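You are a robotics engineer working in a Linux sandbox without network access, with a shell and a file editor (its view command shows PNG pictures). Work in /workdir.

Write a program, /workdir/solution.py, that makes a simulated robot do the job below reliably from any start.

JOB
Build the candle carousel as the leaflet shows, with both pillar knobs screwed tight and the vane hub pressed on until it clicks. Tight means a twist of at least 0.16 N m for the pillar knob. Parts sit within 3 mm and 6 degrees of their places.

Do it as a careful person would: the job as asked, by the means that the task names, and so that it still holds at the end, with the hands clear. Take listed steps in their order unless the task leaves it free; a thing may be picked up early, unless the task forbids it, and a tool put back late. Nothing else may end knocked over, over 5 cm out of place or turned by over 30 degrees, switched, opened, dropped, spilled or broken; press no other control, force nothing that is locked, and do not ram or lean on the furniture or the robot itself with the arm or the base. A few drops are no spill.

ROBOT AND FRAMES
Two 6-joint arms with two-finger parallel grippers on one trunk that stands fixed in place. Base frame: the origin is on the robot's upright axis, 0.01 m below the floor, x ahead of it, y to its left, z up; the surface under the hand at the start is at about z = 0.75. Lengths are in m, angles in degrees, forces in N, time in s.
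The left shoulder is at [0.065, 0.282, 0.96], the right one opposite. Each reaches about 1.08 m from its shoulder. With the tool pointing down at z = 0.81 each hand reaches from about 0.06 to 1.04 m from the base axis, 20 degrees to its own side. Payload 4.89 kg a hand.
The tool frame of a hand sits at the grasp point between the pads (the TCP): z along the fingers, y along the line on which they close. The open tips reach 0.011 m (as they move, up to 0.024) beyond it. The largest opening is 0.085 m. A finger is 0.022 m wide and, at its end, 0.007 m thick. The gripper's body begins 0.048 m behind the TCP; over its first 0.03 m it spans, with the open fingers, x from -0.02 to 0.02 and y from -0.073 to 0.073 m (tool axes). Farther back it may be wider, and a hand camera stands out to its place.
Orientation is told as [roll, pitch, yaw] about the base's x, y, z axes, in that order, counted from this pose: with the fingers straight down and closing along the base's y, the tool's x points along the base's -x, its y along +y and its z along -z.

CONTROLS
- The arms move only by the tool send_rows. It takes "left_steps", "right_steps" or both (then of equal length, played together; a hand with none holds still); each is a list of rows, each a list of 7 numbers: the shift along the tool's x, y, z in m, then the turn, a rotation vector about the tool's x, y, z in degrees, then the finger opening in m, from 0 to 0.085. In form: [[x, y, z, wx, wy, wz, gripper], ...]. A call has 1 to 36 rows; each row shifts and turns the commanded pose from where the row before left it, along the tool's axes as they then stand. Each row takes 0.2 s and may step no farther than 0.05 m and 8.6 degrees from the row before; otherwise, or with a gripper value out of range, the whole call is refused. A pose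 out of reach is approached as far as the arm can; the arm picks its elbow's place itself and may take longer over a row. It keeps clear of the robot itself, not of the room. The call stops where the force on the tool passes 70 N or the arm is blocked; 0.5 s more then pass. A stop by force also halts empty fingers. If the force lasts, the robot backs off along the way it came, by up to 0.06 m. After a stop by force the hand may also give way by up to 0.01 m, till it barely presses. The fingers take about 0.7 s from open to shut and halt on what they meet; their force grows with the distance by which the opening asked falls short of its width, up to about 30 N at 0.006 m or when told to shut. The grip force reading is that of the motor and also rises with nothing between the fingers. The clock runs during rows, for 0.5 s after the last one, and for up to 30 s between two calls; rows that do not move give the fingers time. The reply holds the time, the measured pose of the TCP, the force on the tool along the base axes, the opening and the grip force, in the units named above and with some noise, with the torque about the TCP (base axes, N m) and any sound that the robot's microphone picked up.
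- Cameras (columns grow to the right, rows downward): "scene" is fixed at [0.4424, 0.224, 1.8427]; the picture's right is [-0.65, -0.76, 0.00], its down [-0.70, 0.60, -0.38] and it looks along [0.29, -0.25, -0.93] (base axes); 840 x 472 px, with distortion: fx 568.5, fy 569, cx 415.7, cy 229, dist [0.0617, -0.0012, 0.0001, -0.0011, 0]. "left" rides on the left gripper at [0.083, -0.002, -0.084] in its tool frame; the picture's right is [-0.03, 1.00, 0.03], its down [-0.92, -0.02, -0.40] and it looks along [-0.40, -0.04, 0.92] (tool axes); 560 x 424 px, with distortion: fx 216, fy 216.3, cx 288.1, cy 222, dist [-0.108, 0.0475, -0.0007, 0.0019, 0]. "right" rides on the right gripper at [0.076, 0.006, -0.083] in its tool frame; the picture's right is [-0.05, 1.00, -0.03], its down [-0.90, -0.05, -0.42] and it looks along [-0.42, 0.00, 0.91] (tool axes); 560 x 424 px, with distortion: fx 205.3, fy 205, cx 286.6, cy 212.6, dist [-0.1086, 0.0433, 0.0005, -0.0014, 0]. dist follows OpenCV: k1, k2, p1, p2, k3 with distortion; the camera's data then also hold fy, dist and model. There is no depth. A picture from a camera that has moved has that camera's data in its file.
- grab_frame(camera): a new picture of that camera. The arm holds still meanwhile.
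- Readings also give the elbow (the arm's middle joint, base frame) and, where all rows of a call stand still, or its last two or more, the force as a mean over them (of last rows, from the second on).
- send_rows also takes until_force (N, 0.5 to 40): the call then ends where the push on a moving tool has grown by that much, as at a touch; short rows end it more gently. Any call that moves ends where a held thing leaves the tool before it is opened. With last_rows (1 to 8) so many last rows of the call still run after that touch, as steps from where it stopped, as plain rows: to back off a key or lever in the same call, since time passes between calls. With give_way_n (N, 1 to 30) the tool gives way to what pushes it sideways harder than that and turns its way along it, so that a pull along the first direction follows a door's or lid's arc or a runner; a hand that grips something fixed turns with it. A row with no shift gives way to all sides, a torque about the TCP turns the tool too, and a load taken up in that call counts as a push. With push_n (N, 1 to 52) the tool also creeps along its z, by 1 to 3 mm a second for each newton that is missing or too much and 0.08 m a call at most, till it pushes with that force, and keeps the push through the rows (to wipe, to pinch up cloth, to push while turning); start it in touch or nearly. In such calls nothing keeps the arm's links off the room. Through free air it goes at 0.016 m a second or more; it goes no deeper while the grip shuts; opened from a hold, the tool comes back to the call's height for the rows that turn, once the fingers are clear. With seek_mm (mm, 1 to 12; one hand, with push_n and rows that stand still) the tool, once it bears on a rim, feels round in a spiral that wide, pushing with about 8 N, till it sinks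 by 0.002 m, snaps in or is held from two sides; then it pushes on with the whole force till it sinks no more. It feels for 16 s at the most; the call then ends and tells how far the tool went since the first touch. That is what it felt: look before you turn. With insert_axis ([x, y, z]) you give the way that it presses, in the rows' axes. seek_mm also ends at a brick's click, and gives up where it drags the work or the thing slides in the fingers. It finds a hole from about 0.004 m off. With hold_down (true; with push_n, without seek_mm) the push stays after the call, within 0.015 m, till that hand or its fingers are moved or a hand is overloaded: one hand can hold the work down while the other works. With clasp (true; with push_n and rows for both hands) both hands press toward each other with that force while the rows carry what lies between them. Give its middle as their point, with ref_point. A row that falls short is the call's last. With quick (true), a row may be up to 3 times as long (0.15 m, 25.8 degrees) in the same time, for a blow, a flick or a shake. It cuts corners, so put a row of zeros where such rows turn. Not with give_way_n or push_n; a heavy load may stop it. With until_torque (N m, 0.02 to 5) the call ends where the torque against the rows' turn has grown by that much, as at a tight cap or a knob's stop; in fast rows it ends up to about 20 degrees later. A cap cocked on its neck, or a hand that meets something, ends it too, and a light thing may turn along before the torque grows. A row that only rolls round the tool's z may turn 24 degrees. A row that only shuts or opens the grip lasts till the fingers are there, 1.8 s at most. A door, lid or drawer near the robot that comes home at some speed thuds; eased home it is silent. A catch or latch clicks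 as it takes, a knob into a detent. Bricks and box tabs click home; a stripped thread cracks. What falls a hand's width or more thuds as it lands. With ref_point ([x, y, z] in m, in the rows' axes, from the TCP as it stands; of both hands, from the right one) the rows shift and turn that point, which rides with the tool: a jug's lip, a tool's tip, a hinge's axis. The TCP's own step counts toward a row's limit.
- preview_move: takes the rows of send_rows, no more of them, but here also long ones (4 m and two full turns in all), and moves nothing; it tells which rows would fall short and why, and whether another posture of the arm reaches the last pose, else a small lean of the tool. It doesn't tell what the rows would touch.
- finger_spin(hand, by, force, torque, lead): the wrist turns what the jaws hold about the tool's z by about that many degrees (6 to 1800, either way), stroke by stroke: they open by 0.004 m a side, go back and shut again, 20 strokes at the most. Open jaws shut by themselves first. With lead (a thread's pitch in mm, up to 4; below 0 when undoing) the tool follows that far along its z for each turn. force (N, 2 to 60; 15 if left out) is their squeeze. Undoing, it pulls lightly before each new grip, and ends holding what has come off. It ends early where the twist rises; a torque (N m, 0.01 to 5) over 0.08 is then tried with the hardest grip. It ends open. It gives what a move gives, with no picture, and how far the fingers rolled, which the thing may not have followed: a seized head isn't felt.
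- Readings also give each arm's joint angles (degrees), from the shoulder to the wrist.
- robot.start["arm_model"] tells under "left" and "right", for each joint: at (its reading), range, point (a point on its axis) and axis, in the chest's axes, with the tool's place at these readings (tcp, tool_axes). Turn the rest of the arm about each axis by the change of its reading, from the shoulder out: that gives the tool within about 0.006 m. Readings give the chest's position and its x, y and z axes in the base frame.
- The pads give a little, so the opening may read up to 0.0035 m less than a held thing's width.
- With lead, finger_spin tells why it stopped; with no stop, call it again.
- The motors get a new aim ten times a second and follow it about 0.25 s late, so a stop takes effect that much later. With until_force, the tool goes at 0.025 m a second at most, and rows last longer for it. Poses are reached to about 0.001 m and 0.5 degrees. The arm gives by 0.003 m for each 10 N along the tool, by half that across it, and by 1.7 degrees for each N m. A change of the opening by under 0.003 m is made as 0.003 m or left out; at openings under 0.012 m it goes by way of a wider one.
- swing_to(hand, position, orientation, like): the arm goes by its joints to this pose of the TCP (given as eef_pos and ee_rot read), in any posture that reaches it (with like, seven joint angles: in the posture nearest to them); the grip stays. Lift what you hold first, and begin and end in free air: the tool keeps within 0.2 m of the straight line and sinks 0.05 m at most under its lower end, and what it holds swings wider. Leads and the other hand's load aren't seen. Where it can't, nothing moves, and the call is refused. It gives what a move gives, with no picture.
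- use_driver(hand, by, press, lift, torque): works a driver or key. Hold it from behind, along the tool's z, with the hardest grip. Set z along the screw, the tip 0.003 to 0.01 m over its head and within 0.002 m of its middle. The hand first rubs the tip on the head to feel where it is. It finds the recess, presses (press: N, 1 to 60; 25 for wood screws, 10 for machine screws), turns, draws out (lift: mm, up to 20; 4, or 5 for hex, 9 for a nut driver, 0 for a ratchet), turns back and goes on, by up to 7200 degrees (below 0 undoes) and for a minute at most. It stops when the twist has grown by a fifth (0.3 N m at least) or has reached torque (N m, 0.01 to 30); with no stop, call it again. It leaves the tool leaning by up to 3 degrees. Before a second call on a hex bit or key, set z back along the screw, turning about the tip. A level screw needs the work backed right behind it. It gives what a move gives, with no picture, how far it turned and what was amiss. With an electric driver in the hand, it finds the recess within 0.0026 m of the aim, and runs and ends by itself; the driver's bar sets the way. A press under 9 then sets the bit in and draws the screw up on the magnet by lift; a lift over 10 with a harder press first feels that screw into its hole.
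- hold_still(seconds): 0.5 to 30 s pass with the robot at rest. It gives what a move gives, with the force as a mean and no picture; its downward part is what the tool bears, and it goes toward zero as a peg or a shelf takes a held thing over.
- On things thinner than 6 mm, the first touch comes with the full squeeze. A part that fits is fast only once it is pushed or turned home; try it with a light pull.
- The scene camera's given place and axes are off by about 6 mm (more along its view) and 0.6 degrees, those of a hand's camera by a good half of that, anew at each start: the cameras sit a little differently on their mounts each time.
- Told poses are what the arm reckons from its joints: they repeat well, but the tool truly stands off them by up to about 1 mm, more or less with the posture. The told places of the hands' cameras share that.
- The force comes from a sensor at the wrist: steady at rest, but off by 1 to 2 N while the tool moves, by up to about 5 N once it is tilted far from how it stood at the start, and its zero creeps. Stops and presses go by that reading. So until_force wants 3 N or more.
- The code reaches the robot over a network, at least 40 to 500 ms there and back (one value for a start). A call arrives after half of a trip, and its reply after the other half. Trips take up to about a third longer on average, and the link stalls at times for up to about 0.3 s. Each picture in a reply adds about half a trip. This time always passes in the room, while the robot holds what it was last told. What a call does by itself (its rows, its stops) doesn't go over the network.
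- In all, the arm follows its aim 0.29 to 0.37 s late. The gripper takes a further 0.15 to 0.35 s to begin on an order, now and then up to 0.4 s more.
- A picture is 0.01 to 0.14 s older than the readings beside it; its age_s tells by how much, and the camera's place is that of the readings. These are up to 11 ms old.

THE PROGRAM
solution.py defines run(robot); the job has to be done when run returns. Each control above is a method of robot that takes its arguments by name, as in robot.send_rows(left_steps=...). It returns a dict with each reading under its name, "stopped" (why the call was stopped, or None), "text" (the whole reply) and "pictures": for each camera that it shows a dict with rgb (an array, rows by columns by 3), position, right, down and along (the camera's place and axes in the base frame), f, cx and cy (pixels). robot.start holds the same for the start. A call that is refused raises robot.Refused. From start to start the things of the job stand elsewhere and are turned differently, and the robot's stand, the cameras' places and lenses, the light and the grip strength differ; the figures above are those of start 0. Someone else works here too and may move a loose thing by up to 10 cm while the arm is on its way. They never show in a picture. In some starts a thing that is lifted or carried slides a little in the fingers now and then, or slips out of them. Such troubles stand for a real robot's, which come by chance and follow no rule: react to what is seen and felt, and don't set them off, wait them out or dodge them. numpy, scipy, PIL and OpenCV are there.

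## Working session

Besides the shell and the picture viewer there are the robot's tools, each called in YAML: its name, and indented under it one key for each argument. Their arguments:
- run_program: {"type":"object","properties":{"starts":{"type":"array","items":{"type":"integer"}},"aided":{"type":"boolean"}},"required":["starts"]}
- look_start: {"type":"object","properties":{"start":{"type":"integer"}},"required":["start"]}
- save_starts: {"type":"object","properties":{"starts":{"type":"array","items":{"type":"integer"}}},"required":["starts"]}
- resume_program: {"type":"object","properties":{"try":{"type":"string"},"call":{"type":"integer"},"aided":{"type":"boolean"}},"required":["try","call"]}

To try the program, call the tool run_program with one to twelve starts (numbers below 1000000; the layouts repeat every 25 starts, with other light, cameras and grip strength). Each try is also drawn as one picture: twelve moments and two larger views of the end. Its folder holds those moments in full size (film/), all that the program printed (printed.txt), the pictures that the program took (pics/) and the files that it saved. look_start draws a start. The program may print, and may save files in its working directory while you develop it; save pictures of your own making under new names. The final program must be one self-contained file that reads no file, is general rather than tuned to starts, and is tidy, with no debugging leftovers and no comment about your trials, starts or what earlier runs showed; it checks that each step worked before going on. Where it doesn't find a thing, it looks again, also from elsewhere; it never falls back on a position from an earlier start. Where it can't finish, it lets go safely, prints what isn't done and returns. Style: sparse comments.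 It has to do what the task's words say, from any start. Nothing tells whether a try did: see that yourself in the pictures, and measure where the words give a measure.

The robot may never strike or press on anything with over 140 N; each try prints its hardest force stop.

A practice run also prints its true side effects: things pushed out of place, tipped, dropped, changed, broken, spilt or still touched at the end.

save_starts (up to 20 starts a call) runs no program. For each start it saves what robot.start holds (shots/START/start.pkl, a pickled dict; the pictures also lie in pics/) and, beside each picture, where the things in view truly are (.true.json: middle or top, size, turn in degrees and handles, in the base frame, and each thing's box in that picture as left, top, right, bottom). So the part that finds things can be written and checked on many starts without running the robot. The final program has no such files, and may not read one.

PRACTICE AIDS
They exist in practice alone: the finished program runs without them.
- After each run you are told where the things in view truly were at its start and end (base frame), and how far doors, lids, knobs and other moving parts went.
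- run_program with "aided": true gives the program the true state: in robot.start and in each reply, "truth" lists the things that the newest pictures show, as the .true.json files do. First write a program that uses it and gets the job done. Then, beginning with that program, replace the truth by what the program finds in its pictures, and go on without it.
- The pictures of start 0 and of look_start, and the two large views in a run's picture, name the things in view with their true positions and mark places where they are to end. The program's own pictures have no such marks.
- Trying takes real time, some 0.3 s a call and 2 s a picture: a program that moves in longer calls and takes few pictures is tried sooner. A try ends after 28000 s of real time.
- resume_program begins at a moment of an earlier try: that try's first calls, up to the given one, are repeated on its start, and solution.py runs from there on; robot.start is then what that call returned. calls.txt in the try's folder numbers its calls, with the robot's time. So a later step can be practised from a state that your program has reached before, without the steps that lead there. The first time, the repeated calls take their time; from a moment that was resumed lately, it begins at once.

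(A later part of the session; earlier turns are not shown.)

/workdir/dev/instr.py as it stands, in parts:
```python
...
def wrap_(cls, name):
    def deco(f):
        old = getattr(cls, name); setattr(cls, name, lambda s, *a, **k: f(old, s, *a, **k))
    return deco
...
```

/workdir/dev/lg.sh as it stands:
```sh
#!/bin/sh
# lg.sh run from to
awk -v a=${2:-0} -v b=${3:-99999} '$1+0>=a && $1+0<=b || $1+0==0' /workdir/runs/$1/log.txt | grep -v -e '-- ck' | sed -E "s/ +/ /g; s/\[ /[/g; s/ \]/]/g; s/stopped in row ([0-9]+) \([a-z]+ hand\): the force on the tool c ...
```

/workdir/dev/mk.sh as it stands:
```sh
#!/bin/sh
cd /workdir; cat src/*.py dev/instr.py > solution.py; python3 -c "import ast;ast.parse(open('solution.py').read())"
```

View /workdir/tmp/a.png

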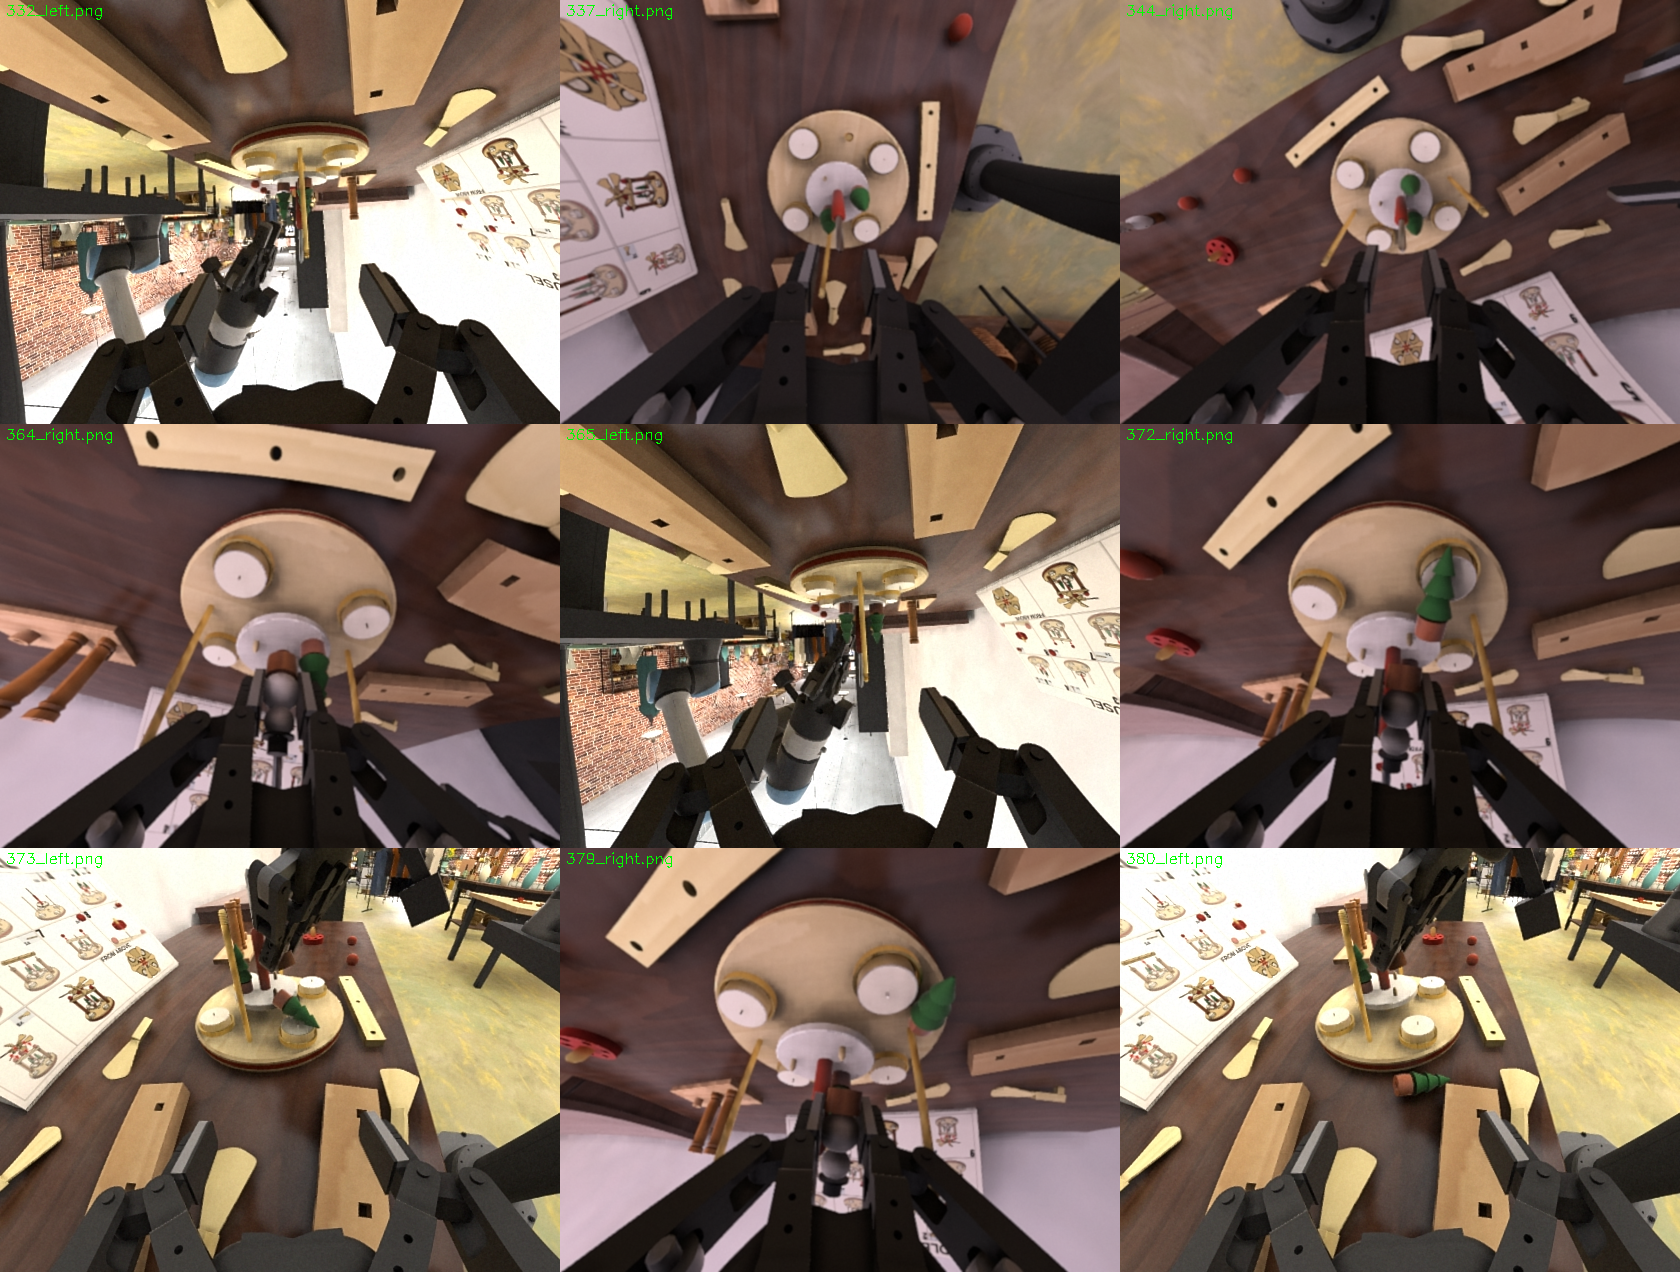

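```bash
cd /workdir && sed -n '/^class Arm/,$p' src/06_arm.py
```

```text
class Arm:
    """One arm: its kinematics (the left mirrors the right), its readings and the pose it was last told."""

    def __init__(self, robot, side):
        self.robot, self.side = robot, side
        self.mirror = np.array([1, 1 if side == "right" else -1, 1])
        self.root = SHOULDER * self.mirror
        self.rest = tool_pose(np.array([0.55, -0.45, 1.05]) * self.mirror)
        self.clicks, self.misses, self.grasp, self.hold = 0, 0, None, None
        self.read(robot.start)
        self.aim, self.grip, self.held = self.pose, min(self.opening, WIDE), None
        self.fix = np.eye(4)
        self.bracket = inverse(self.pose) @ View(self.picture(), self).told
        self.hands = {}

    @property
    def lens(self):
        return self.bracket @ self.fix

    @property
    def gripping(self):
        return self.opening > max(2.5 * MM, self.grip + MM)

    def hand(self, opening):
        key = round(opening / MM)
        if key not in self.hands:
            self.hands[key] = Hand(key * MM, self.bracket)
        return self.hands[key]

    def read(self, reply):
        roll, pitch, yaw = np.radians(reply[self.side + "_ee_rot"])
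        self.pose = tool_pose(reply[self.side + "_eef_pos"], yaw, -pitch, roll)
        self.force = np.array(reply[self.side + "_wrist_force"])
        self.opening, self.stopped = reply[self.side + "_opening"], reply["stopped"]
        self.clicks += bool(re.search("heard:.*(snap|click)", reply["text"]))

    def picture(self):
        return self.robot.grab_frame(camera=self.side)["pictures"][self.side]

    def joints(self, pose, strict=True):
        """The six joint angles for a tool pose, or None where it is out of reach."""
        x, _, z, place = pose[:3].T * self.mirror
        wx, wy, wz = place - SHOULDER - HAND * z
        if strict and math.hypot(wx, wy) < 0.3:
            return None
        pan = math.atan2(wy, wx) - math.asin(OFFSET / math.hypot(wx, wy))
        c, s = math.cos(pan), math.sin(pan)
        out, across = c * z[0] + s * z[1], c * z[1] - s * z[0]
        slope = math.atan2(out, -z[2])
        u, v = c * wx + s * wy - WRIST * math.cos(slope), wz - WRIST * math.sin(slope)
        cosine = min(1, (u * u + v * v - UPPER ** 2 - FORE ** 2) / (2 * UPPER * FORE))
        elbow = math.acos(cosine)
        lift = math.atan2(u, v) - math.atan2(FORE * math.sin(elbow), UPPER + FORE * cosine)
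        link = np.array([c * math.cos(slope), s * math.cos(slope), math.sin(slope)])
        roll = math.atan2(link @ (pose[:3, 1] * self.mirror) * self.mirror[1], -link @ x)
        angles = np.array([pan, lift, elbow, lift + elbow + slope, math.acos(np.clip(across, -1, 1)), roll])
        return angles if not strict or ((angles > LIMITS[0]) & (angles < LIMITS[1])).all() else None

    def leaning(self, pose):
        """This pose, leaning outward by as little as brings it within reach, or None."""
        place = pose[:3, 3]
        axis = unit(np.cross(place - self.root, Z))
        poses = (turned(pose, axis * angle * DEG, place) for angle in range(13))
        return next((pose for pose in poses if self.joints(pose) is not None), None)

    def forward(self, angles):
        """The tool pose at these joint angles, and the links as balls (x, y, z, radius)."""
        pan, lift, elbow, pitch, bend, roll = angles
        out, side = polar(1, pan), polar(1, pan + math.pi / 2)
        slope = pitch - lift - elbow
        link = math.cos(slope) * out + math.sin(slope) * Z
        under = math.sin(slope) * out - math.cos(slope) * Z
        knee = SHOULDER + UPPER * (math.sin(lift) * out + math.cos(lift) * Z)
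        end = knee + FORE * (math.sin(lift + elbow) * out + math.cos(lift + elbow) * Z)
        cross = end + OFFSET * side
        wrist = cross + WRIST * link
        z = math.cos(bend) * side + math.sin(bend) * under
        flank = math.sin(bend) * side - math.cos(bend) * under
        x = math.sin(roll) * flank - math.cos(roll) * link
        y = math.cos(roll) * flank + math.sin(roll) * link
        pose = np.eye(4)
        pose[:3] = (np.array([x, y * self.mirror[1], z, wrist + HAND * z]) * self.mirror).T
        limbs = ((SHOULDER + OFFSET * side, knee + OFFSET * side, 0.065, 6), (knee, knee + 0.15 * side, 0.07, 3),
                 (knee, end, 0.05, 8), (end - 0.025 * side, cross, 0.05, 5),
                 (cross - 0.03 * link, wrist, 0.05, 4), (wrist - 0.03 * z, wrist + 0.09 * z, 0.048, 5))
        starts, ends, radii, counts = zip(*limbs)
        shares = np.array([[k / (count - 1)] for count in counts for k in range(count)])
        centres = np.repeat(starts, counts, 0) * (1 - shares) + np.repeat(ends, counts, 0) * shares
        return pose, np.column_stack([centres * self.mirror, np.repeat(radii, counts)])

    def body(self, pose):
        """Balls round the links, the camera, the hand and what it holds."""
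        parts = [(self.lens[:3, 3], 0.035), (-Z * 0.08, 0.08), (-Z * 0.015, 0.03 + self.opening / 2)]
        if self.held:
            parts.append((apply(self.held.local, self.held.shape.middle), self.held.shape.radius))
        links = self.forward(self.joints(pose, strict=False))[1]
        return np.vstack([links] + [[*apply(pose, centre), radius] for centre, radius in parts])

    def effort(self, pose):
        turns = self.joints(pose, strict=False) - self.joints(self.aim, strict=False)
        return 0.2 * math.sqrt(abs(turns) @ (3, 2, 1, 1, 1, 1))

    def glide(self, start, end, step=0.04, turn=8.3 * DEG):
        """Poses on the way that is straight in the joints' angles."""
        a, b = self.joints(start, strict=False), self.joints(end, strict=False)
        count = len(line(start, end, step, turn))
        while True:
            poses = [self.forward(a + (b - a) * k / count)[0] for k in range(1, count)] + [end]
            excess = np.max([np.divide(gap(p, q), (step, turn)) for p, q in zip([start] + poses, poses)])
            if excess <= 1:
                return poses
            count = math.ceil(count * excess)

    def follow(self, poses, **options):
        """Sends one row for each pose. Returns whether the arm went through without a stop."""
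        for first in range(0, len(poses), 36):
            chunk = [self.aim] + poses[first:first + 36]
            steps = [inverse(a) @ b for a, b in zip(chunk, chunk[1:])]
            rows = [[*step[:3, 3].tolist(), *np.degrees(turn_of(step)).tolist(), float(self.grip)] for step in steps]
            self.read(self.robot.send_rows(**{self.side + "_steps": rows}, **options))
            self.aim = chunk[-1]
            if set(options) - {"until_force"} or self.stopped and "on the row's line" not in self.stopped:
                self.aim = self.pose
            elif self.stopped:
                way = chunk[-1][:3, 3] - chunk[0][:3, 3]
                share = (self.pose[:3, 3] - chunk[0][:3, 3]) @ way / (way @ way + 1e-9)
                self.aim = between(chunk[0], chunk[-1], np.clip(share, 0, 1))
            if self.held and not self.gripping:
                thing = self.let_go()
                thing.lost = True
                raise Trouble(f"the {thing.kind} slipped out of the fingers")
            if self.stopped:
                return False
        return True

    def move(self, pose, step=0.02, **options):
        return self.follow(line(self.aim, pose, step), **options)

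    def shift(self, by, step=0.02, **options):
        return self.move(shifted(self.aim, by), step, **options)

        self.grip = min(opening, WIDE)
        if not self.follow([self.aim] * 2):
            self.follow([self.aim] * 4)

    def settle(self):
        """The pads centre what they hold: it can only slide and turn between them."""
        pad = frame(self.grasp.pad)
        slide = inverse(pad) @ self.held.local @ self.hold @ pad
        self.held.local = pad @ frame(slide[:3, 3] * (1, 0, 1), turn_of(slide) * Y) @ inverse(self.hold @ pad)

    def pinches(self, thing):
        between_pads = block((-9, 0, 9), [0], range(-30, 0, 4)) * MM + Z * tip_reach(self.opening)
        return thing.shape.contains(apply(inverse(thing.local), between_pads), MM).any()

    def pads(self):
        """Axes between the pads, with z the way in which a held thing would sag."""
        return frame(self.grasp.pad, Y * math.atan2(-self.pose[2, 0], -self.pose[2, 2]))

    def seek(self):
        self.follow([self.aim] * 2, push_n=8, seek_mm=3, insert_axis=(-self.aim[2, :3]).tolist())

    def spin(self, **order):
        self.read(self.robot.finger_spin(hand=self.side, **order))
        self.aim = self.pose

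    def let_go(self):
        thing, self.held = self.held, None
        thing.attach(None)
        return thing

    def trim(self, point, place):
        """Brings a point of the tool to a place. Turning about the wrist is finer than shifting."""
        for _ in range(3):
            miss = place - apply(self.pose, point)
            if norm(miss * (1, 1, 0.4)) < 0.38 * MM:
                break
            wrist = apply(self.aim, -Z * HAND)
            lever = apply(self.aim, point) - wrist
            turn, share = np.cross(lever, miss) / (lever @ lever), lever @ miss / (lever @ lever)
            self.move(shifted(turned(self.aim, turn, wrist), share * lever))
```

```bash
cd /workdir && cat dev/instr.py | cut -c1-260; cat dev/odd.sh
```

```text
# ======== dev instrumentation
import os, pickle, time, glob, traceback, builtins
np.set_printoptions(precision=1, suppress=True, linewidth=200)
class Rec:
    def __init__(s, r): s.r, s.start, s.Refused, s.n, s.last, s.truth = r, r.start, r.Refused, 0, r.start, []
    def __getattr__(s, name):
        def call(**k):
            s.n += 1; rep = getattr(s.r, name)(**k)
            if 'right_eef_pos' in rep: s.last = rep
            if name == 'grab_frame':
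                s.truth = rep.get('truth') or []; rep['pictures'][k['camera']]['n'] = s.n; rep['pictures'][k['camera']]['truth'] = s.truth
            else:
                h = k.get('hand') or ('left' if 'left_steps' in k else 'right'); F = np.array(rep[h + '_wrist_force'])
                snd = [l for l in rep['text'].split('\n') if 'heard' in l]
                if rep['stopped'] or snd or norm(F) > 7 or name != 'send_rows':
                    log('   ', name[:4], h[0], {a: b for a, b in k.items() if 'steps' not in a}, 'F', F, 'g%.1f z%.1f' % (rep[h + '_opening'] / MM, rep[h + '_eef_pos'][2] / MM), (rep['stopped'] or '')[:130], snd or '')
            return rep
        return call
def log(*a):
    with open('log.txt', 'a') as f: builtins.print('%d %.0fs' % (R_.n, R_.last['t']), *a, file=f)
SAID = collections.Counter()
def print(*a):
    log('##', *a); SAID[a[0]] += 1
    if not a[0].startswith(('Trying', 'Looking')): builtins.print(*a)
    if SAID[a[0]] > 9: raise RuntimeError('looping')
def eul(p): return Rotation.from_matrix(p[:3, :3]).as_euler('xyz', degrees=True)
TN = {'base': 'carousel base', 'tree': 'fir tree', 'tealight': 'tealight', 'knob': 'knob', 'hub': 'hub'}
def terr(t, truth):
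    if isinstance(truth, dict): truth = truth.get('things', [])
    c = [x for x in truth if x['name'].endswith(TN.get(t.kind, t.kind))]
    mid = apply(t.pose, Z * .078) if t.kind == 'base' else t.middle
    if not c: return '-'
    x = min(c, key=lambda x: norm(mid - x['centre'])); return f"err{(mid - x['centre']) / MM} tilt {lean(t.pose) / DEG:.1f}/{x['tilt']}"
def overlay(v, things, others, focus, size=380):
    uv = v.project(apply(focus.pose, focus.shape.points)); lo, hi = np.maximum(uv.min(0) - 25, 0), np.minimum(uv.max(0) + 25, v.size)
    k = size / max((hi - lo).max(), 10); c = (lo + hi) / 2; M = np.array([[k, 0, size / 2 - k * c[0]], [0, k, size / 2 - k * c[1]]])
    im = cv2.warpAffine(v.rgb, M, (size, size), flags=cv2.INTER_CUBIC)[:, :, ::-1].copy()
    for t in things:
        o = Outline(t, v, others)
        if len(o.points) > 3:
            for p in o.pixels() @ M[:, :2].T + M[:, 2]: cv2.circle(im, (int(p[0] * 16), int(p[1] * 16)), 12, (255, 255, 0) if t is focus else (255, 0, 255), -1, cv2.LINE_AA, 4)
    cv2.putText(im, f'{v.raw["n"]} {v.mount.side} {focus.kind}', (2, 12), 0, .45, (0, 255, 0)); return im
def dump(B):
    T = B.scene.things; ref = lambda p: None if p is None else ('t', T.index(p)) if isinstance(p, Thing) else ('a', B.arms.index(p))
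    return dict(B={k: v for k, v in vars(B).items() if k not in ('robot', 'scene', 'arms', 'main', 'survey')}, main=ref(getattr(B, 'main', None)), z=B.scene.height,
        T=[dict(vars(t), shape=None, parent=ref(t.parent)) for t in T],
        A=[dict({k: v for k, v in vars(a).items() if k not in ('robot', 'hands')}, held=ref(a.held), grasp=vars(a.grasp) if getattr(a, 'grasp', None) else None) for a in B.arms])
def load(d, robot, cls=None):
    B = object.__new__(cls or Builder); vars(B).update(d['B']); B.robot = robot
    T = [object.__new__(Thing) for _ in d['T']]; B.arms = [object.__new__(Arm) for _ in d['A']]; B.scene = Scene(d['z'], T)
    ref = lambda r: r and (T if r[0] == 't' else B.arms)[r[1]]; B.main = ref(d['main'])
    for t, e in zip(T, d['T']): vars(t).update(vars(Thing(e['kind'], None))); vars(t).update(e, shape=SHAPES[e['kind']], parent=ref(e['parent']))
    for a, e in zip(B.arms, d['A']):
        g = None
        if e['grasp']: g = object.__new__(Grasp); vars(g).update(e['grasp'])
        vars(a).update(e, robot=robot, hands={}, held=ref(e['held']), grasp=g)
    return B
def wrap_(cls, name):
    def deco(f):
        old = getattr(cls, name); setattr(cls, name, lambda s, *a, **k: f(old, s, *a, **k))
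    return deco
def instrument():
    @wrap_(View, '__init__')
    def _(old, s, pic, *a): old(s, pic, *a); s.raw = pic
    @wrap_(Worker, 'look')
    def _(old, s, arm):
        v = old(s, arm); pickle.dump((dict(v.raw, rgb=cv2.imencode('.png', v.rgb)[1]), arm.side, dump(s)), open(f'v/{v.raw["n"]}.pkl', 'wb')); return v
    @wrap_(Worker, 'find_lost')
    def _(old, s, *a):
        pickle.dump(dump(s), open(f'ck/{R_.n}.pkl', 'wb')); L = R_.last
        with open('ck/index.txt', 'a') as f: builtins.print(R_.n, L['t'], *L['right_eef_pos'], *L['left_eef_pos'], file=f)
        log('-- ck cpu%.0f' % time.process_time()); lost = [t for t in s.scene.things if t.lost]; old(s, *a)
        for t in lost: log('found', t.kind, t.place / MM, eul(t.pose), terr(t, R_.truth))
    @wrap_(Worker, 'confirm')
    def _(old, s, t, views):
        p = t.place.copy(); r = old(s, t, views)
        log('  confirm', t.kind, r, '%.2f' % rating(t, views, s.scene.things), 'moved', (t.place - p) / MM, terr(t, R_.truth))
        cv2.imwrite(f'ov/{R_.n:04d}_c_{t.kind}.jpg', overlay(views[-1], [t], s.scene.things, t)); return r
    @wrap_(Worker, 'pick')
    def _(old, s, m):
        log('PICK', m.thing.kind, m.arm.side, m.thing.place / MM, 'tool', eul(m.thing.pose @ m.take @ DOWN), 'cost %.1f' % m.cost, 'final' * bool(m.grasp.final), 'askew%.0f' % (gap(m.take, m.hold)[1] / DEG) * (m.thing.kind == 'vane')); old(s, m)
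    @wrap_(Arm, 'trim')
    def _(old, s, p, q): n = R_.n; old(s, p, q); log('    trim', R_.n - n, (apply(s.pose, p) - q) / MM, 'drift', (s.pose - s.aim)[:3, 3] / MM)
    @wrap_(Arm, 'set_grip')
    def _(old, s, o): old(s, o); o not in (0, 34 * MM) or log('  opening %.1f' % (s.opening / MM), 'force', R_.last[s.side + '_grasp_force'])
    @wrap_(Worker, 'set_down')
    def _(old, s, arm, g): log('SET', arm.held.kind, g[:3, 3] / MM); old(s, arm, g)
    @wrap_(Worker, 'drive')
    def _(old, s, arm, legs, *a):
        if arm.held and s.table is not None:
            P = np.array([(p @ arm.held.local)[:3, 3] for leg in [[arm.aim]] + legs for p in leg])
            log('  carry', arm.held.kind, 'minx-edge %.0f' % ((P[:, 0].min() - s.table[:, 0].min()) / MM), 'ends %.0f' % ((P[[0, -1], 0].min() - s.table[:, 0].min()) / MM), 'top %.0f' % ((P[:, 2].max() - s.scene.height) / MM), 'legs', len(legs))
        old(s, arm, legs, *a)
    @wrap_(Worker, 'go')
    def _(old, s, arm, stops):
        a = arm.aim
        try: old(s, arm, stops)
        except Trouble:
            for p in (a, arm.pose, *stops): log('   go', arm.side, p[:3, 3] / MM, eul(p @ DOWN), arm.joints(p, False) / DEG)
            log('   true joints', R_.last[arm.side + '_joint angles'], R_.last['text'][-300:].replace('\n', ' ')); raise
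    @wrap_(Worker, 'feel_table')
    def _(old, s): h = old(s); log('table seen %.4f felt %.4f' % (s.scene.height, h)); return h
    @wrap_(Builder, 'turn_rotor')
    def _(old, s, r, a): log('TURN', r.kind, round(a / DEG)); old(s, r, a)
    @wrap_(Builder, 'mount')
    def _(old, s, arm, g): log('MOUNT', arm.held.kind, 'tool', eul(g @ inverse(arm.held.local) @ DOWN)); old(s, arm, g)
    @wrap_(Worker, 'release')
    def _(old, s, arm): log('  release at', (arm.held.place - Z * s.scene.height) / MM, 'F', arm.force, 'g%.1f' % (arm.opening / MM), R_.last[arm.side + '_grasp_force']); return old(s, arm)
    @wrap_(Builder, 'measure')
    def _(old, s, views, bearers, thing=None, *a):
        return old(s, views, bearers, thing, *a) if INLOC else told(old, s, views, bearers, thing, *a)
    @wrap_(Builder, 'locate')
    def _(old, s, *a):
        INLOC.append(1)
        try: told(old, s, *a)
        finally: INLOC.pop()
    INLOC = []
    def told(old, s, views, bearers, thing=None, *a):
        parts = [*bearers] + [thing] * bool(thing); before = [p.local for p in parts]; r0 = old(s, views, bearers, thing, *a); r = r0 or [agreement(p, views, s.scene.things) for p in parts]
        truth = [x for v in views for x in (v.raw['truth'].get('things', []) if isinstance(v.raw['truth'], dict) else v.raw['truth'])]
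        log('  m%d' % len(views), ' | '.join(f'{p.kind} {sc:.2f} d{(p.local - b)[:3, 3] / MM} r{turn_of(p.local @ inverse(b)) / DEG} {terr(p, truth)}' for p, b, sc in zip(parts, before, r)))
        cv2.imwrite(f'ov/{R_.n:04d}_m_{parts[-1].kind}.jpg', np.hstack([overlay(v, parts, s.scene.things, parts[-1]) for v in views])); return r0
run_ = run
def run(robot):
    global R_, Builder
    R_ = Rec(robot); instrument()
    for d in ('ck', 'ov', 'v'): os.makedirs(d, exist_ok=True)
    S = robot.start
    if S['t'] > 1:
        key = np.array([S['t'] / 3000, *S['right_eef_pos'], *S['left_eef_pos']]); c = []
        for f in glob.glob('/workdir/runs/*/ck/index.txt'):
            for l in open(f):
                n, *x = map(float, l.split()); x[0] /= 3000; c.append((norm(key - x), f.replace('index.txt', '%d.pkl' % n), int(n)))
        e, f, R_.n = min(c); log('resume', f, e); B = load(pickle.load(open(f, 'rb')), R_); B.survey = lambda: None
        cls = Builder; cls.__new__ = lambda *a: B; cls.__init__ = lambda *a: None
    try: run_(R_)
    except Exception: log(traceback.format_exc()); builtins.print(traceback.format_exc().split('\n')[-2])
    builtins.print(*[f'{k[14:-1]} x{n};' for k, n in SAID.items() if k.startswith('Trying')])
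    import resource; log('END cpu%.0f mem%.0f' % (time.process_time(), resource.getrusage(0).ru_maxrss / 1e3))
#!/bin/sh
for r in "$@"; do echo "== $r"; sh /workdir/dev/lg.sh $r | awk '/MOUNT/{k=$3;m=0} /^[0-9]+ m[12]/{m++; if(m==6) print $1,"many looks",k} /##|False|SEEK|thud|found|left the tool/{print; next} /send/{if(match($0,/F \[[^]]*\]/)){split(substr($0,RSTART+3,RLENGTH-4),f," "); if(f[1]^2+f[2]^2+f[3]^2>200 && k!="hub") print k,$0}}' | cut -c1-130; done
```

```bash
cd /workdir && cat src/07_plan.py
```

```text
# ---------------------------------------------------------------- planning

class Grasp:
    """A tool pose in a thing's axes. The pads meet `depth` behind their tips and reach down to `floor`.

    They may come `askew` to a square bar, which then turns square or is held by its corners. A tilted pad bears
    toward its lower corner, which is the other one if the thing is `lying`.
    """

    def __init__(self, width, depth, tilt, floor=0.0, at=(0, 0, 0), turn=np.eye(4), play=14, askew=0,
                 lying=False, cost=0.0, final=True):
        corner = np.clip(11 - depth, 0, 4) * np.sign(tilt * (abs(tilt) - 90) if lying else tilt)
        below = depth * math.cos(tilt * DEG) + (11 - abs(corner)) * math.sin(abs(tilt) * DEG)
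        at = np.array([*at[:2], max(at[2], floor + below) if floor else at[2]])
        self.pad = np.array([corner * MM, 0, tip_reach(width * MM) - depth * MM])
        self.hold = frame(at * MM) @ turn @ tool_pose((0, 0, 0), 0, tilt * DEG) @ frame(-self.pad)
        self.take = turned(self.hold, X * askew * DEG, at * MM)
        self.width, self.wide = width * MM, (width + play + abs(askew) / 7) * MM
        self.final = final and not lying and abs(askew) < 25
        self.excess = (2 if self.final and not askew else 6) * MM
        self.cost = cost + (2 if lying else (tilt / 45) ** 2) + 0.15 * max(0, 14 - play) + (askew / 30) ** 2


WAISTS = {"tree": [(24.8, 17.5)], "snowman": [(24.2, 25)], "pillar": [(21, 56), (21, 76), (23.6, 4), (23.6, 108)]}


def all_grasps(kind):
    for (width, height), play, way in itertools.product(WAISTS.get(kind, []), (14, 8), (1, -1)):
        for tilt in (90, 75, 62, 55, 48, 40, 33, 105, 120, 135):
            lever = abs(height - SHAPES[kind].middle[2] / MM)
            yield Grasp(width, 7, tilt * way, at=Z * height, play=play, lying=True, cost=(lever / 35) ** 2)
    for tilt, play in itertools.product((0, 12, 25, 35, 45, 55, 65, 78), (14, 8)):
        for tilt in {tilt, -tilt}:
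            grasp = functools.partial(Grasp, tilt=tilt, play=play)
            if kind == "tealight":
                yield grasp(38, 7, floor=8.3, final=abs(tilt) < 30)
                yield grasp(38, 8, floor=3, final=False)
            elif kind == "turntable":
                yield grasp(14, 10, at=Z * 98)
                yield grasp(14, 14, at=Z * 85)
                yield grasp(14, 9, at=Z * 70, cost=0.5)
                yield grasp(5.6, 7, at=Z * 135, cost=1.5, play=play + 8)
            elif kind == "tree":
                yield grasp(24.8, 11, floor=3, at=Z * 18, final=abs(tilt) > 20)
                yield grasp(21, 6, at=Z * 31, cost=2, play=play + 4, final=False)
            elif kind == "snowman":
                yield grasp(24.2, 12, at=Z * 24, final=abs(tilt) > 20)
            elif kind == "pillar":
                yield grasp(21, 16, at=Z * 80)
                yield grasp(21, 14, at=Z * 56)
                yield grasp(21, 9, at=Z * 70, cost=0.5)
            elif kind == "crossbar":
                for x in (0, -40, 40, -70, 70):
                    yield grasp(24.4, 7, floor=2.6, at=X * x, cost=abs(x) / 30, final=abs(tilt) < 20 and not x)
                for roll in (-110, -90, -70, 70, 90, 110):
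                    yield grasp(14, 3, at=Z * 6, turn=frame(turn=X * roll * DEG), play=play + 6, final=False)
            elif kind == "knob":
                yield grasp(25.4, 9, floor=2.6, final=tilt == 0)
                yield grasp(25.4, 4, at=Z * 11, cost=2, final=False)
            elif kind == "hub":
                yield grasp(14, 9, floor=16.4, final=tilt == 0)
            elif kind == "base" and abs(tilt) < 50 and play > 10:
                yield from (grasp(18, 8, floor=24.3, turn=turn) for turn in spins(180, 15))
            elif kind == "rack" and abs(tilt) < 50:
                yield from (grasp(48, 8, floor=10, at=Y * y, turn=frame(turn=Z * 90 * DEG), cost=abs(y) / 100)
                            for y in range(-88, 89, 22))
            elif kind == "vane" and abs(tilt) < 60:
                grasp = functools.partial(grasp, play=play / 2 + 4)
                for flip in spins(360, 180):
                    for floor, cost in ((2, 0), (3, 0.2), (4, 1)):
                        yield grasp(11.8, 6, floor=floor, at=X * 14, turn=flip, cost=cost, final=abs(tilt) < 40)
                    angles = itertools.product(range(0, 360, 90), np.arange(-37.5, 38, 7.5))
                    for roll, askew in angles if play < 10 and abs(tilt) < 40 else []:
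                        for depth in (3.5, 1)[:1 + (abs(askew) < 20)]:
                            yield grasp(11.8, depth, at=(18, 0, 5.9), turn=frame(turn=X * roll * DEG) @ flip,
                                        askew=askew, cost=4.5 - depth, final=depth > 1 and not roll)
                    for roll in (180, 165) * (not tilt):
                        turn = frame(turn=X * roll * DEG) @ frame(Y * 8 * MM, Z * 90 * DEG) @ flip
                        yield grasp(7.8, 3, at=-Z * 6.5, turn=turn, cost=1, final=False)


@functools.cache
def grasps(kind, arm):
    """The grasps in which only the pads come near the thing, the best first."""
    found = []
    for grasp in all_grasps(kind):
        stations = [(grasp.hold, grasp.width)] + [(backed(grasp.take, by), grasp.wide) for by in (0, 0.03, 0.06)]
        gaps = [arm.hand(grip).gaps(apply(inverse(pose), SHAPES[kind].cloud))[2:].min() for pose, grip in stations]
        if min(gaps) > (4 if kind == "base" else 1) * MM:
            found.append(grasp)
    return sorted(found, key=lambda grasp: grasp.cost)


@functools.cache
def symmetries(kind):
    return [np.eye(4)] if kind == "vane" else spins(360, 180 if kind in ("crossbar", "base", "rack") else 15)


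def backed(pose, by=0.06):
    return pose @ frame(-Z * by)


def cheapest(options):
    return min((option for option in options if option and option[0] < math.inf),
               key=lambda option: option[0], default=None)


Move = collections.namedtuple("Move", "cost arm thing grasp take hold goal")
NEEDED = np.array([0.4, 0.4] + [1, 3, 3, 3] * 2 + [3, 5, 5, 8, 8]) * MM
TRANSIT = 16 * MM


class Space:
    """The table and the things on it as obstacles."""

    def __init__(self, scene, without=(), shunned=()):
        self.height, self.shunned = scene.height, shunned
        self.points = np.vstack([[[0, 0, -9]]] + [apply(t.pose, t.shape.cloud)
                                                  for t in scene.things if t not in without and not t.lost])
        self.tree = cKDTree(self.points)

    def gaps(self, arm, pose, opening):
        """The room round each box of the hand and, last, round the links."""
        hand = arm.hand(opening)
        near = self.points[self.tree.query_ball_point(apply(pose, (0.015, 0, -0.06)), 0.125, return_sorted=False)]
        lowest = apply(pose, hand.corners)[..., 2].min(1)
        boxes = np.minimum(hand.gaps(apply(inverse(pose), near)), lowest - self.height)
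        balls = arm.forward(arm.joints(pose, strict=False))[1][9:]
        links = np.minimum(self.tree.query(balls[:, :3], distance_upper_bound=0.1)[0], balls[:, 2] - self.height)
        return np.append(boxes, (links - balls[:, 3]).min())

    def room(self, arm, pose, grip=None):
        """The room round the arm with what it holds, at this opening or the present one."""
        room = self.gaps(arm, pose, grip or arm.opening).min()
        if arm.held:
            load = apply(pose @ arm.held.local, arm.held.shape.cloud[::2])
            room = min(room, load[:, 2].min() - self.height, self.tree.query(load, distance_upper_bound=0.03)[0].min())
        return room

    def cost(self, arm, pose, grasp, rise, limit):
        """How awkward it is to open or shut here, with the thing coming or going from `rise` above."""
        angles = []
        for end in (pose, shifted(pose, Z * rise), backed(pose)):
            angles.append(arm.joints(end))
            if angles[-1] is None or abs(angles[-1][5]) > 160 * DEG:
                return math.inf
        angles = np.array(angles) / DEG
        cost = strain = (ramp(angles[:, 2].min(), 32, 14) + ramp(abs(angles[0, 4] - 90), 35, 70)
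                         + abs(angles[0, 5]) / 600 + 2 * ramp(pose[1, 3] * arm.mirror[1], 0.2, 0.4)
                         + sum(np.less(gap(pose, other), (0.012, 12 * DEG)).all() for other in self.shunned))
        stations = [(backed(pose, by), grasp.wide) for by in (0, 0.02, 0.04, 0.06)]
        stations += [(shifted(pose, Z * by), grasp.width) for by in np.linspace(0, rise, 2 + int(rise / 0.03))]
        gaps = math.inf
        for station in stations:
            if cost >= limit or (gaps := np.minimum(gaps, self.gaps(arm, *station) - NEEDED)).min() < 0:
                return math.inf
            cost = strain + 0.6 * (ramp(gaps, 0.01, 0) ** 2).sum()
        return cost

    def easiest(self, arm, kind, grasp, hold, poses, rise, limit=math.inf):
        """(cost, pose) among these poses of a thing and their like, for the tool pose `hold` in its axes."""
        best = None
        for pose, spin in itertools.product(poses, symmetries(kind)):
            if (cost := self.cost(arm, pose @ spin @ hold, grasp, rise, limit)) < limit:
                best, limit = (cost, pose @ spin), cost
        return best

    def move(self, arms, thing, start, lift, goals, rise, final, limit=math.inf):
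        """The best way to take a thing at `start` and bring it to one of the goals, or None."""
        best, level = None, start
        if len(symmetries(thing.kind)) > 2 and lean(start) > 20 * DEG:
            level = start @ frame(turn=Z * heading(start[2, :3]))
        options = [(grasp, arm) for arm in arms for grasp in grasps(thing.kind, arm) if grasp.final or not final]
        for grasp, arm in sorted(options, key=lambda option: option[0].cost):
            left = limit - grasp.cost
            take = left > 0 and self.easiest(arm, thing.kind, grasp, grasp.take, [level], lift, left)
            put = take and (self.easiest(arm, thing.kind, grasp, grasp.hold, goals, rise, left - take[0])
                            if goals else (0, take[1]))
            if put:
                spin, limit = inverse(start) @ take[1], grasp.cost + take[0] + put[0]
                best = Move(limit, arm, thing, grasp, spin @ grasp.take, spin @ grasp.hold, put[1] @ inverse(spin))
        return best

    def grip(self, arms, thing):
        """The best way to take a thing and put it back, or None."""
        return self.move(arms, thing, thing.pose, thing.sunk, None, 0, False)

    def covers(self, thing):
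        points = apply(inverse(thing.pose), self.points[self.tree.query_ball_point(thing.middle, 0.1)])
        points = points[~thing.shape.contains(points, 2 * MM)]
        return any(thing.shape.contains(points - thing.pose[2, :3] * by * MM, 2 * MM).any() for by in range(4, 40, 4))

    def ladder(self, arm, pose, balls, grip=None, margin=9 * MM):
        """Poses that lead from this one up into the open, round whatever is in the way."""
        inward = unit((arm.root - pose[:3, 3]) * (1, 1, 0))
        axes = np.array([Z, inward, np.cross(Z, inward)]) * 0.02
        queue, seen, highest = [(0, (0, 0, 0), [], 0)], {(0, 0, 0)}, [pose]
        while queue and len(seen) < 600 and highest[-1][2, 3] < self.height + 0.36:
            _, cell, rungs, needed = heapq.heappop(queue)
            rung = arm.leaning(shifted(pose, cell @ axes)) if rungs else pose
            if rungs and (rung is None or not apart(arm, [rung], balls)):
                continue
            room = self.room(arm, rung, grip)
            if rungs and min(room, self.room(arm, between(rungs[-1], rung, 0.5), grip)) < needed:
                continue
            if rung[2, 3] > highest[-1][2, 3]:
                highest = rungs + [rung]
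            for step in itertools.product((0, 1), (-1, 0, 1), (-1, 0, 1)):
                up, back, side = after = tuple(np.add(cell, step))
                if after not in seen:
                    seen.add(after)
                    rank = 0.3 * (abs(side) + abs(back)) - 0.28 * back - up
                    heapq.heappush(queue, (rank, after, rungs + [rung], min(room - MM, margin)))
        if margin > 4 * MM and highest[-1][2, 3] < self.height + 0.24:
            return self.ladder(arm, pose, balls, grip, margin - 3 * MM)
        return highest

    def route(self, arm, goal, lowest, balls, grip=None):
        """Legs of poses up, across and down to the goal, clear of the things and of the other arm's balls."""
        def clear(a, b):
            poses = [a] + arm.glide(a, b, 0.025)
            return (all(self.room(arm, pose, grip) > TRANSIT for pose in [b] + poses[::3] + poses[1::3] + poses[2::3])
                    and apart(arm, poses, balls))

        def corners(rungs):
            ways = unit(np.diff([rung[:3, 3] for rung in rungs], axis=0))
            return [rung for k, rung in enumerate(rungs[1:], 1)
                    if k == len(ways) or k % 5 == 0 or ways[k - 1] @ ways[k] < 0.999]

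        def nearer(pose):
            place = arm.root + unit((pose[:3, 3] - arm.root) * (1, 1, 0)) * 0.62
            return shifted(pose, (*place[:2], self.height + 0.33) - pose[:3, 3])

        balls = balls - np.outer(np.maximum(0, 0.023 - distances(arm, arm.aim, balls)), (0, 0, 0, 1))
        ladders = self.ladder(arm, arm.aim, balls), self.ladder(arm, goal, balls, grip)
        for detour, level in itertools.product(range(3), np.arange(lowest, 0.4, 0.03) + self.height):
            up, down = (rungs[:1 + sum(rung[2, 3] < level for rung in rungs)] for rungs in ladders)
            stops = [up[-1], *([], [nearer(up[-1]), nearer(down[-1])], [arm.rest])[detour], down[-1]]
            if all(arm.joints(b) is not None and clear(a, b) for a, b in zip(stops, stops[1:])):
                return [corners(up)] + [[stop] for stop in stops[1:]] + [corners(down[::-1])]
        return None


def distances(arm, pose, balls):
    own = arm.body(pose)
    return (cdist(own[:, :3], balls[:, :3]) - own[:, 3:] - balls[:, 3]).min(0)


def apart(arm, poses, balls, margin=0.02):
    return all(distances(arm, pose, balls).min() > margin for pose in poses)


def outlooks(arm, point, slopes, distances):
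    """(tool pose, line of sight) from which the hand's camera looks past the fingers at a point."""
    for yaw, slope, flipped in itertools.product(np.arange(0, 360, 20) * DEG, np.radians(slopes), (0, 1)):
        pose = tool_pose((0, 0, 0), *((yaw + math.pi, slope - 92 * DEG) if flipped else (yaw, 75 * DEG - slope)))
        for distance in distances:
            sight = polar(math.cos(slope), yaw, -math.sin(slope)) * distance
            outlook = shifted(pose, point - sight - apply(pose, arm.lens[:3, 3]))
            if arm.joints(outlook) is not None:
                yield outlook, sight


class Floor:
    """The table from above: the room round each spot of the part that is known to be table."""

    CELL = 5 * MM

    def __init__(self, outline, obstacles):
        self.low = outline.min(0) - 0.15
        size = tuple(self.cells(outline.max(0) + 0.15))
        table = cv2.fillConvexPoly(np.zeros(size, np.uint8), cv2.convexHull(self.cells(outline)[:, ::-1].copy()), 1)
        self.spots = np.argwhere(table[::2, ::2]) * 2 * self.CELL + self.low
        cells = self.cells(obstacles[:, :2])
        free = np.ones(size, np.uint8)
        free[tuple(cells[((cells >= 0) & (cells < size)).all(1)].T)] = 0
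        self.map = cv2.distanceTransform(free, cv2.DIST_L2, 5) * self.CELL * table

    def cells(self, places):
        return ((places - self.low) / self.CELL).round().astype(np.int32)

    def room(self, footprint):
        """For each spot, the room round these points when they are laid on it."""
        footprint = footprint[thin(footprint[:, :2], 8 * MM), :2]
        return self.map[tuple(self.cells(self.spots[:, None] + footprint).T)].min(0)
```

```bash
cd /workdir && cat > dev/stop.py <<'E'

@wrap_(Builder, 'advance')
def _(old, s, kind):
    if kind == STOP: raise RuntimeError('stop')
    return old(s, kind)
E
sh dev/mk.sh; cat dev/stop.py >> solution.py; echo "STOP='pillar'" >> solution.py
```

```text
(no output)
```

run_program:
  starts: [411,412,415]
  aided: true

```text
start 411: the program ran to its end; ended at 598 s after 345 calls; force stops 0; side effects: none; picture: runs/066_start411/film.png
truly, at the start (base frame, m): carousel base middle [0.762, -0.055, 0.811], turned -96.0 degrees; turntable middle [0.927, -0.517, 0.812], turned -154.0 degrees; snowman middle [0.592, -0.498, 0.763], turned 117.0 degrees; fir tree middle [0.889, -0.241, 0.763], turned -12.0 degrees; fir tree middle [0.633, -0.534, 0.763], turned -112.0 degrees; pillar middle [0.877, -0.293, 0.801], turned -178.0 degrees; pillar middle [0.882, -0.342, 0.801], turned 21.0 degrees; crossbar middle [0.628, -0.095, 0.739], turned 98.0 degrees; vane middle [0.596, 0.254, 0.738], turned -60.0 degrees; vane middle [0.607, 0.08, 0.74], turned -106.0 degrees; vane middle [0.755, 0.187, 0.74], turned -91.0 degrees; vane middle [0.974, 0.203, 0.74], turned -98.0 degrees; vane middle [0.725, 0.354, 0.74], turned 178.0 degrees; vane middle [0.944, 0.027, 0.74], turned 89.0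 degrees; cream tealight middle [0.809, -0.229, 0.741], turned 46.0 degrees; cream tealight middle [0.742, -0.259, 0.741], turned -48.0 degrees
truly, at the end (base frame, m): carousel base middle [0.761, -0.055, 0.811], turned -96.0 degrees; turntable middle [0.76, -0.052, 0.834], turned 71.0 degrees; snowman middle [0.733, -0.052, 0.815], turned 149.0 degrees; fir tree middle [0.785, -0.062, 0.816], turned -137.0 degrees; fir tree middle [0.755, -0.026, 0.814], turned 71.0 degrees; pillar middle [0.877, -0.293, 0.801], turned -178.0 degrees; pillar middle [0.882, -0.342, 0.801], turned 21.0 degrees; crossbar middle [0.628, -0.095, 0.739], turned 98.0 degrees; vane middle [0.596, 0.254, 0.738], turned -60.0 degrees; vane middle [0.607, 0.08, 0.74], turned -106.0 degrees; vane middle [0.755, 0.187, 0.74], turned -91.0 degrees; vane middle [0.974, 0.203, 0.74], turned -98.0 degrees; vane middle [0.725, 0.354, 0.74], turned 178.0 degrees; vane middle [0.944, 0.027, 0.74], turned 89.0 degrees; cream tealight middle [0.821, -0.008, 0.764], turned 70.0 degrees; cream tealight middle [0.703, -0.102, 0.764], turned -24.0 degrees
RuntimeError: stop
something has been moved x1;

start 412: the program ran to its end; ended at 627 s after 376 calls; force stops 0; side effects: none; picture: runs/066_start412/film.png
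truly, at the start (base frame, m): carousel base middle [0.823, -0.115, 0.811], turned -74.0 degrees; turntable middle [0.865, -0.513, 0.812], turned -12.0 degrees; snowman middle [0.756, -0.496, 0.763], turned -62.0 degrees; fir tree middle [1.026, -0.023, 0.763], turned -8.0 degrees; fir tree middle [0.634, -0.508, 0.763], turned -100.0 degrees; pillar middle [0.868, -0.278, 0.801], turned -127.0 degrees; pillar middle [0.868, -0.322, 0.801], turned -38.0 degrees; crossbar middle [0.637, -0.161, 0.739], turned 81.0 degrees; vane middle [0.733, 0.089, 0.74], turned 70.0 degrees; vane middle [0.618, 0.112, 0.744], turned -87.0 degrees; vane middle [0.817, 0.34, 0.74], turned 178.0 degrees; vane middle [0.98, 0.282, 0.74], turned 130.0 degrees; vane middle [0.867, 0.113, 0.755], turned -17.0 degrees; vane middle [0.845, 0.044, 0.755], turned -17.0 degrees; cream tealight middle [0.647, -0.322, 0.741], turned 70.0 degrees; cream tealight middle [0.741, -0.285, 0.741], turned 121.0 degrees
truly, at the end (base frame, m): carousel base middle [0.823, -0.115, 0.811], turned -74.0 degrees; turntable middle [0.822, -0.112, 0.834], turned -171.0 degrees; snowman middle [0.802, -0.129, 0.815], turned -8.0 degrees; fir tree middle [0.818, -0.086, 0.814], turned -12.0 degrees; fir tree middle [0.847, -0.122, 0.816], turned 106.0 degrees; pillar middle [0.868, -0.278, 0.801], turned -127.0 degrees; pillar middle [0.868, -0.322, 0.801], turned -38.0 degrees; crossbar middle [0.637, -0.161, 0.739], turned 81.0 degrees; vane middle [0.733, 0.089, 0.74], turned 70.0 degrees; vane middle [0.618, 0.112, 0.744], turned -87.0 degrees; vane middle [0.817, 0.34, 0.74], turned 178.0 degrees; vane middle [0.98, 0.282, 0.74], turned 130.0 degrees; vane middle [0.867, 0.113, 0.755], turned -17.0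 degrees; vane middle [0.845, 0.044, 0.755], turned -17.0 degrees; cream tealight middle [0.859, -0.049, 0.763], turned 116.0 degrees; cream tealight middle [0.889, -0.151, 0.763], turned 107.0 degrees
RuntimeError: stop
something has been moved x1;

start 415: the program ran to its end; ended at 706 s after 363 calls; force stops 0; side effects: none; picture: runs/066_start415/film.png
truly, at the start (base frame, m): carousel base middle [0.881, -0.149, 0.81], turned 176.0 degrees; turntable middle [0.935, -0.598, 0.811], turned 131.0 degrees; snowman middle [0.627, -0.183, 0.762], turned -155.0 degrees; fir tree middle [0.702, -0.445, 0.762], turned 102.0 degrees; fir tree middle [0.729, -0.575, 0.762], turned 33.0 degrees; pillar middle [0.93, -0.376, 0.8], turned 171.0 degrees; pillar middle [0.912, -0.426, 0.8], turned -58.0 degrees; crossbar middle [0.717, -0.106, 0.738], turned -95.0 degrees; vane middle [0.763, 0.197, 0.754], turned -17.0 degrees; vane middle [0.715, 0.354, 0.738], turned -165.0 degrees; vane middle [0.721, 0.059, 0.754], turned -17.0 degrees; vane middle [0.835, 0.275, 0.738], turned 40.0 degrees; vane middle [0.926, 0.114, 0.738], turned 89.0 degrees; vane middle [0.87, 0.004, 0.754], turned -13.0 degrees; cream tealight middle [0.832, -0.414, 0.74], turned 161.0 degrees; cream tealight middle [0.678, -0.232, 0.74], turned -55.0 degrees
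truly, at the end (base frame, m): carousel base middle [0.879, -0.178, 0.81], turned 124.0 degrees; turntable middle [0.877, -0.176, 0.833], turned -38.0 degrees; snowman middle [0.861, -0.197, 0.814], turned 61.0 degrees; fir tree middle [0.904, -0.18, 0.815], turned -40.0 degrees; fir tree middle [0.868, -0.151, 0.813], turned -3.0 degrees; pillar middle [0.93, -0.376, 0.8], turned 171.0 degrees; pillar middle [0.912, -0.426, 0.8], turned -58.0 degrees; crossbar middle [0.717, -0.106, 0.738], turned -95.0 degrees; vane middle [0.763, 0.197, 0.754], turned -17.0 degrees; vane middle [0.715, 0.354, 0.738], turned -165.0 degrees; vane middle [0.721, 0.059, 0.754], turned -17.0 degrees; vane middle [0.835, 0.275, 0.738], turned 40.0 degrees; vane middle [0.926, 0.114, 0.738], turned 89.0 degrees; vane middle [0.87, 0.004, 0.754], turned -13.0 degrees; cream tealight middle [0.953, -0.193, 0.762], turned 120.0 degrees; cream tealight middle [0.864, -0.252, 0.762], turned -49.0 degrees
RuntimeError: stop
something has been moved x1;
```

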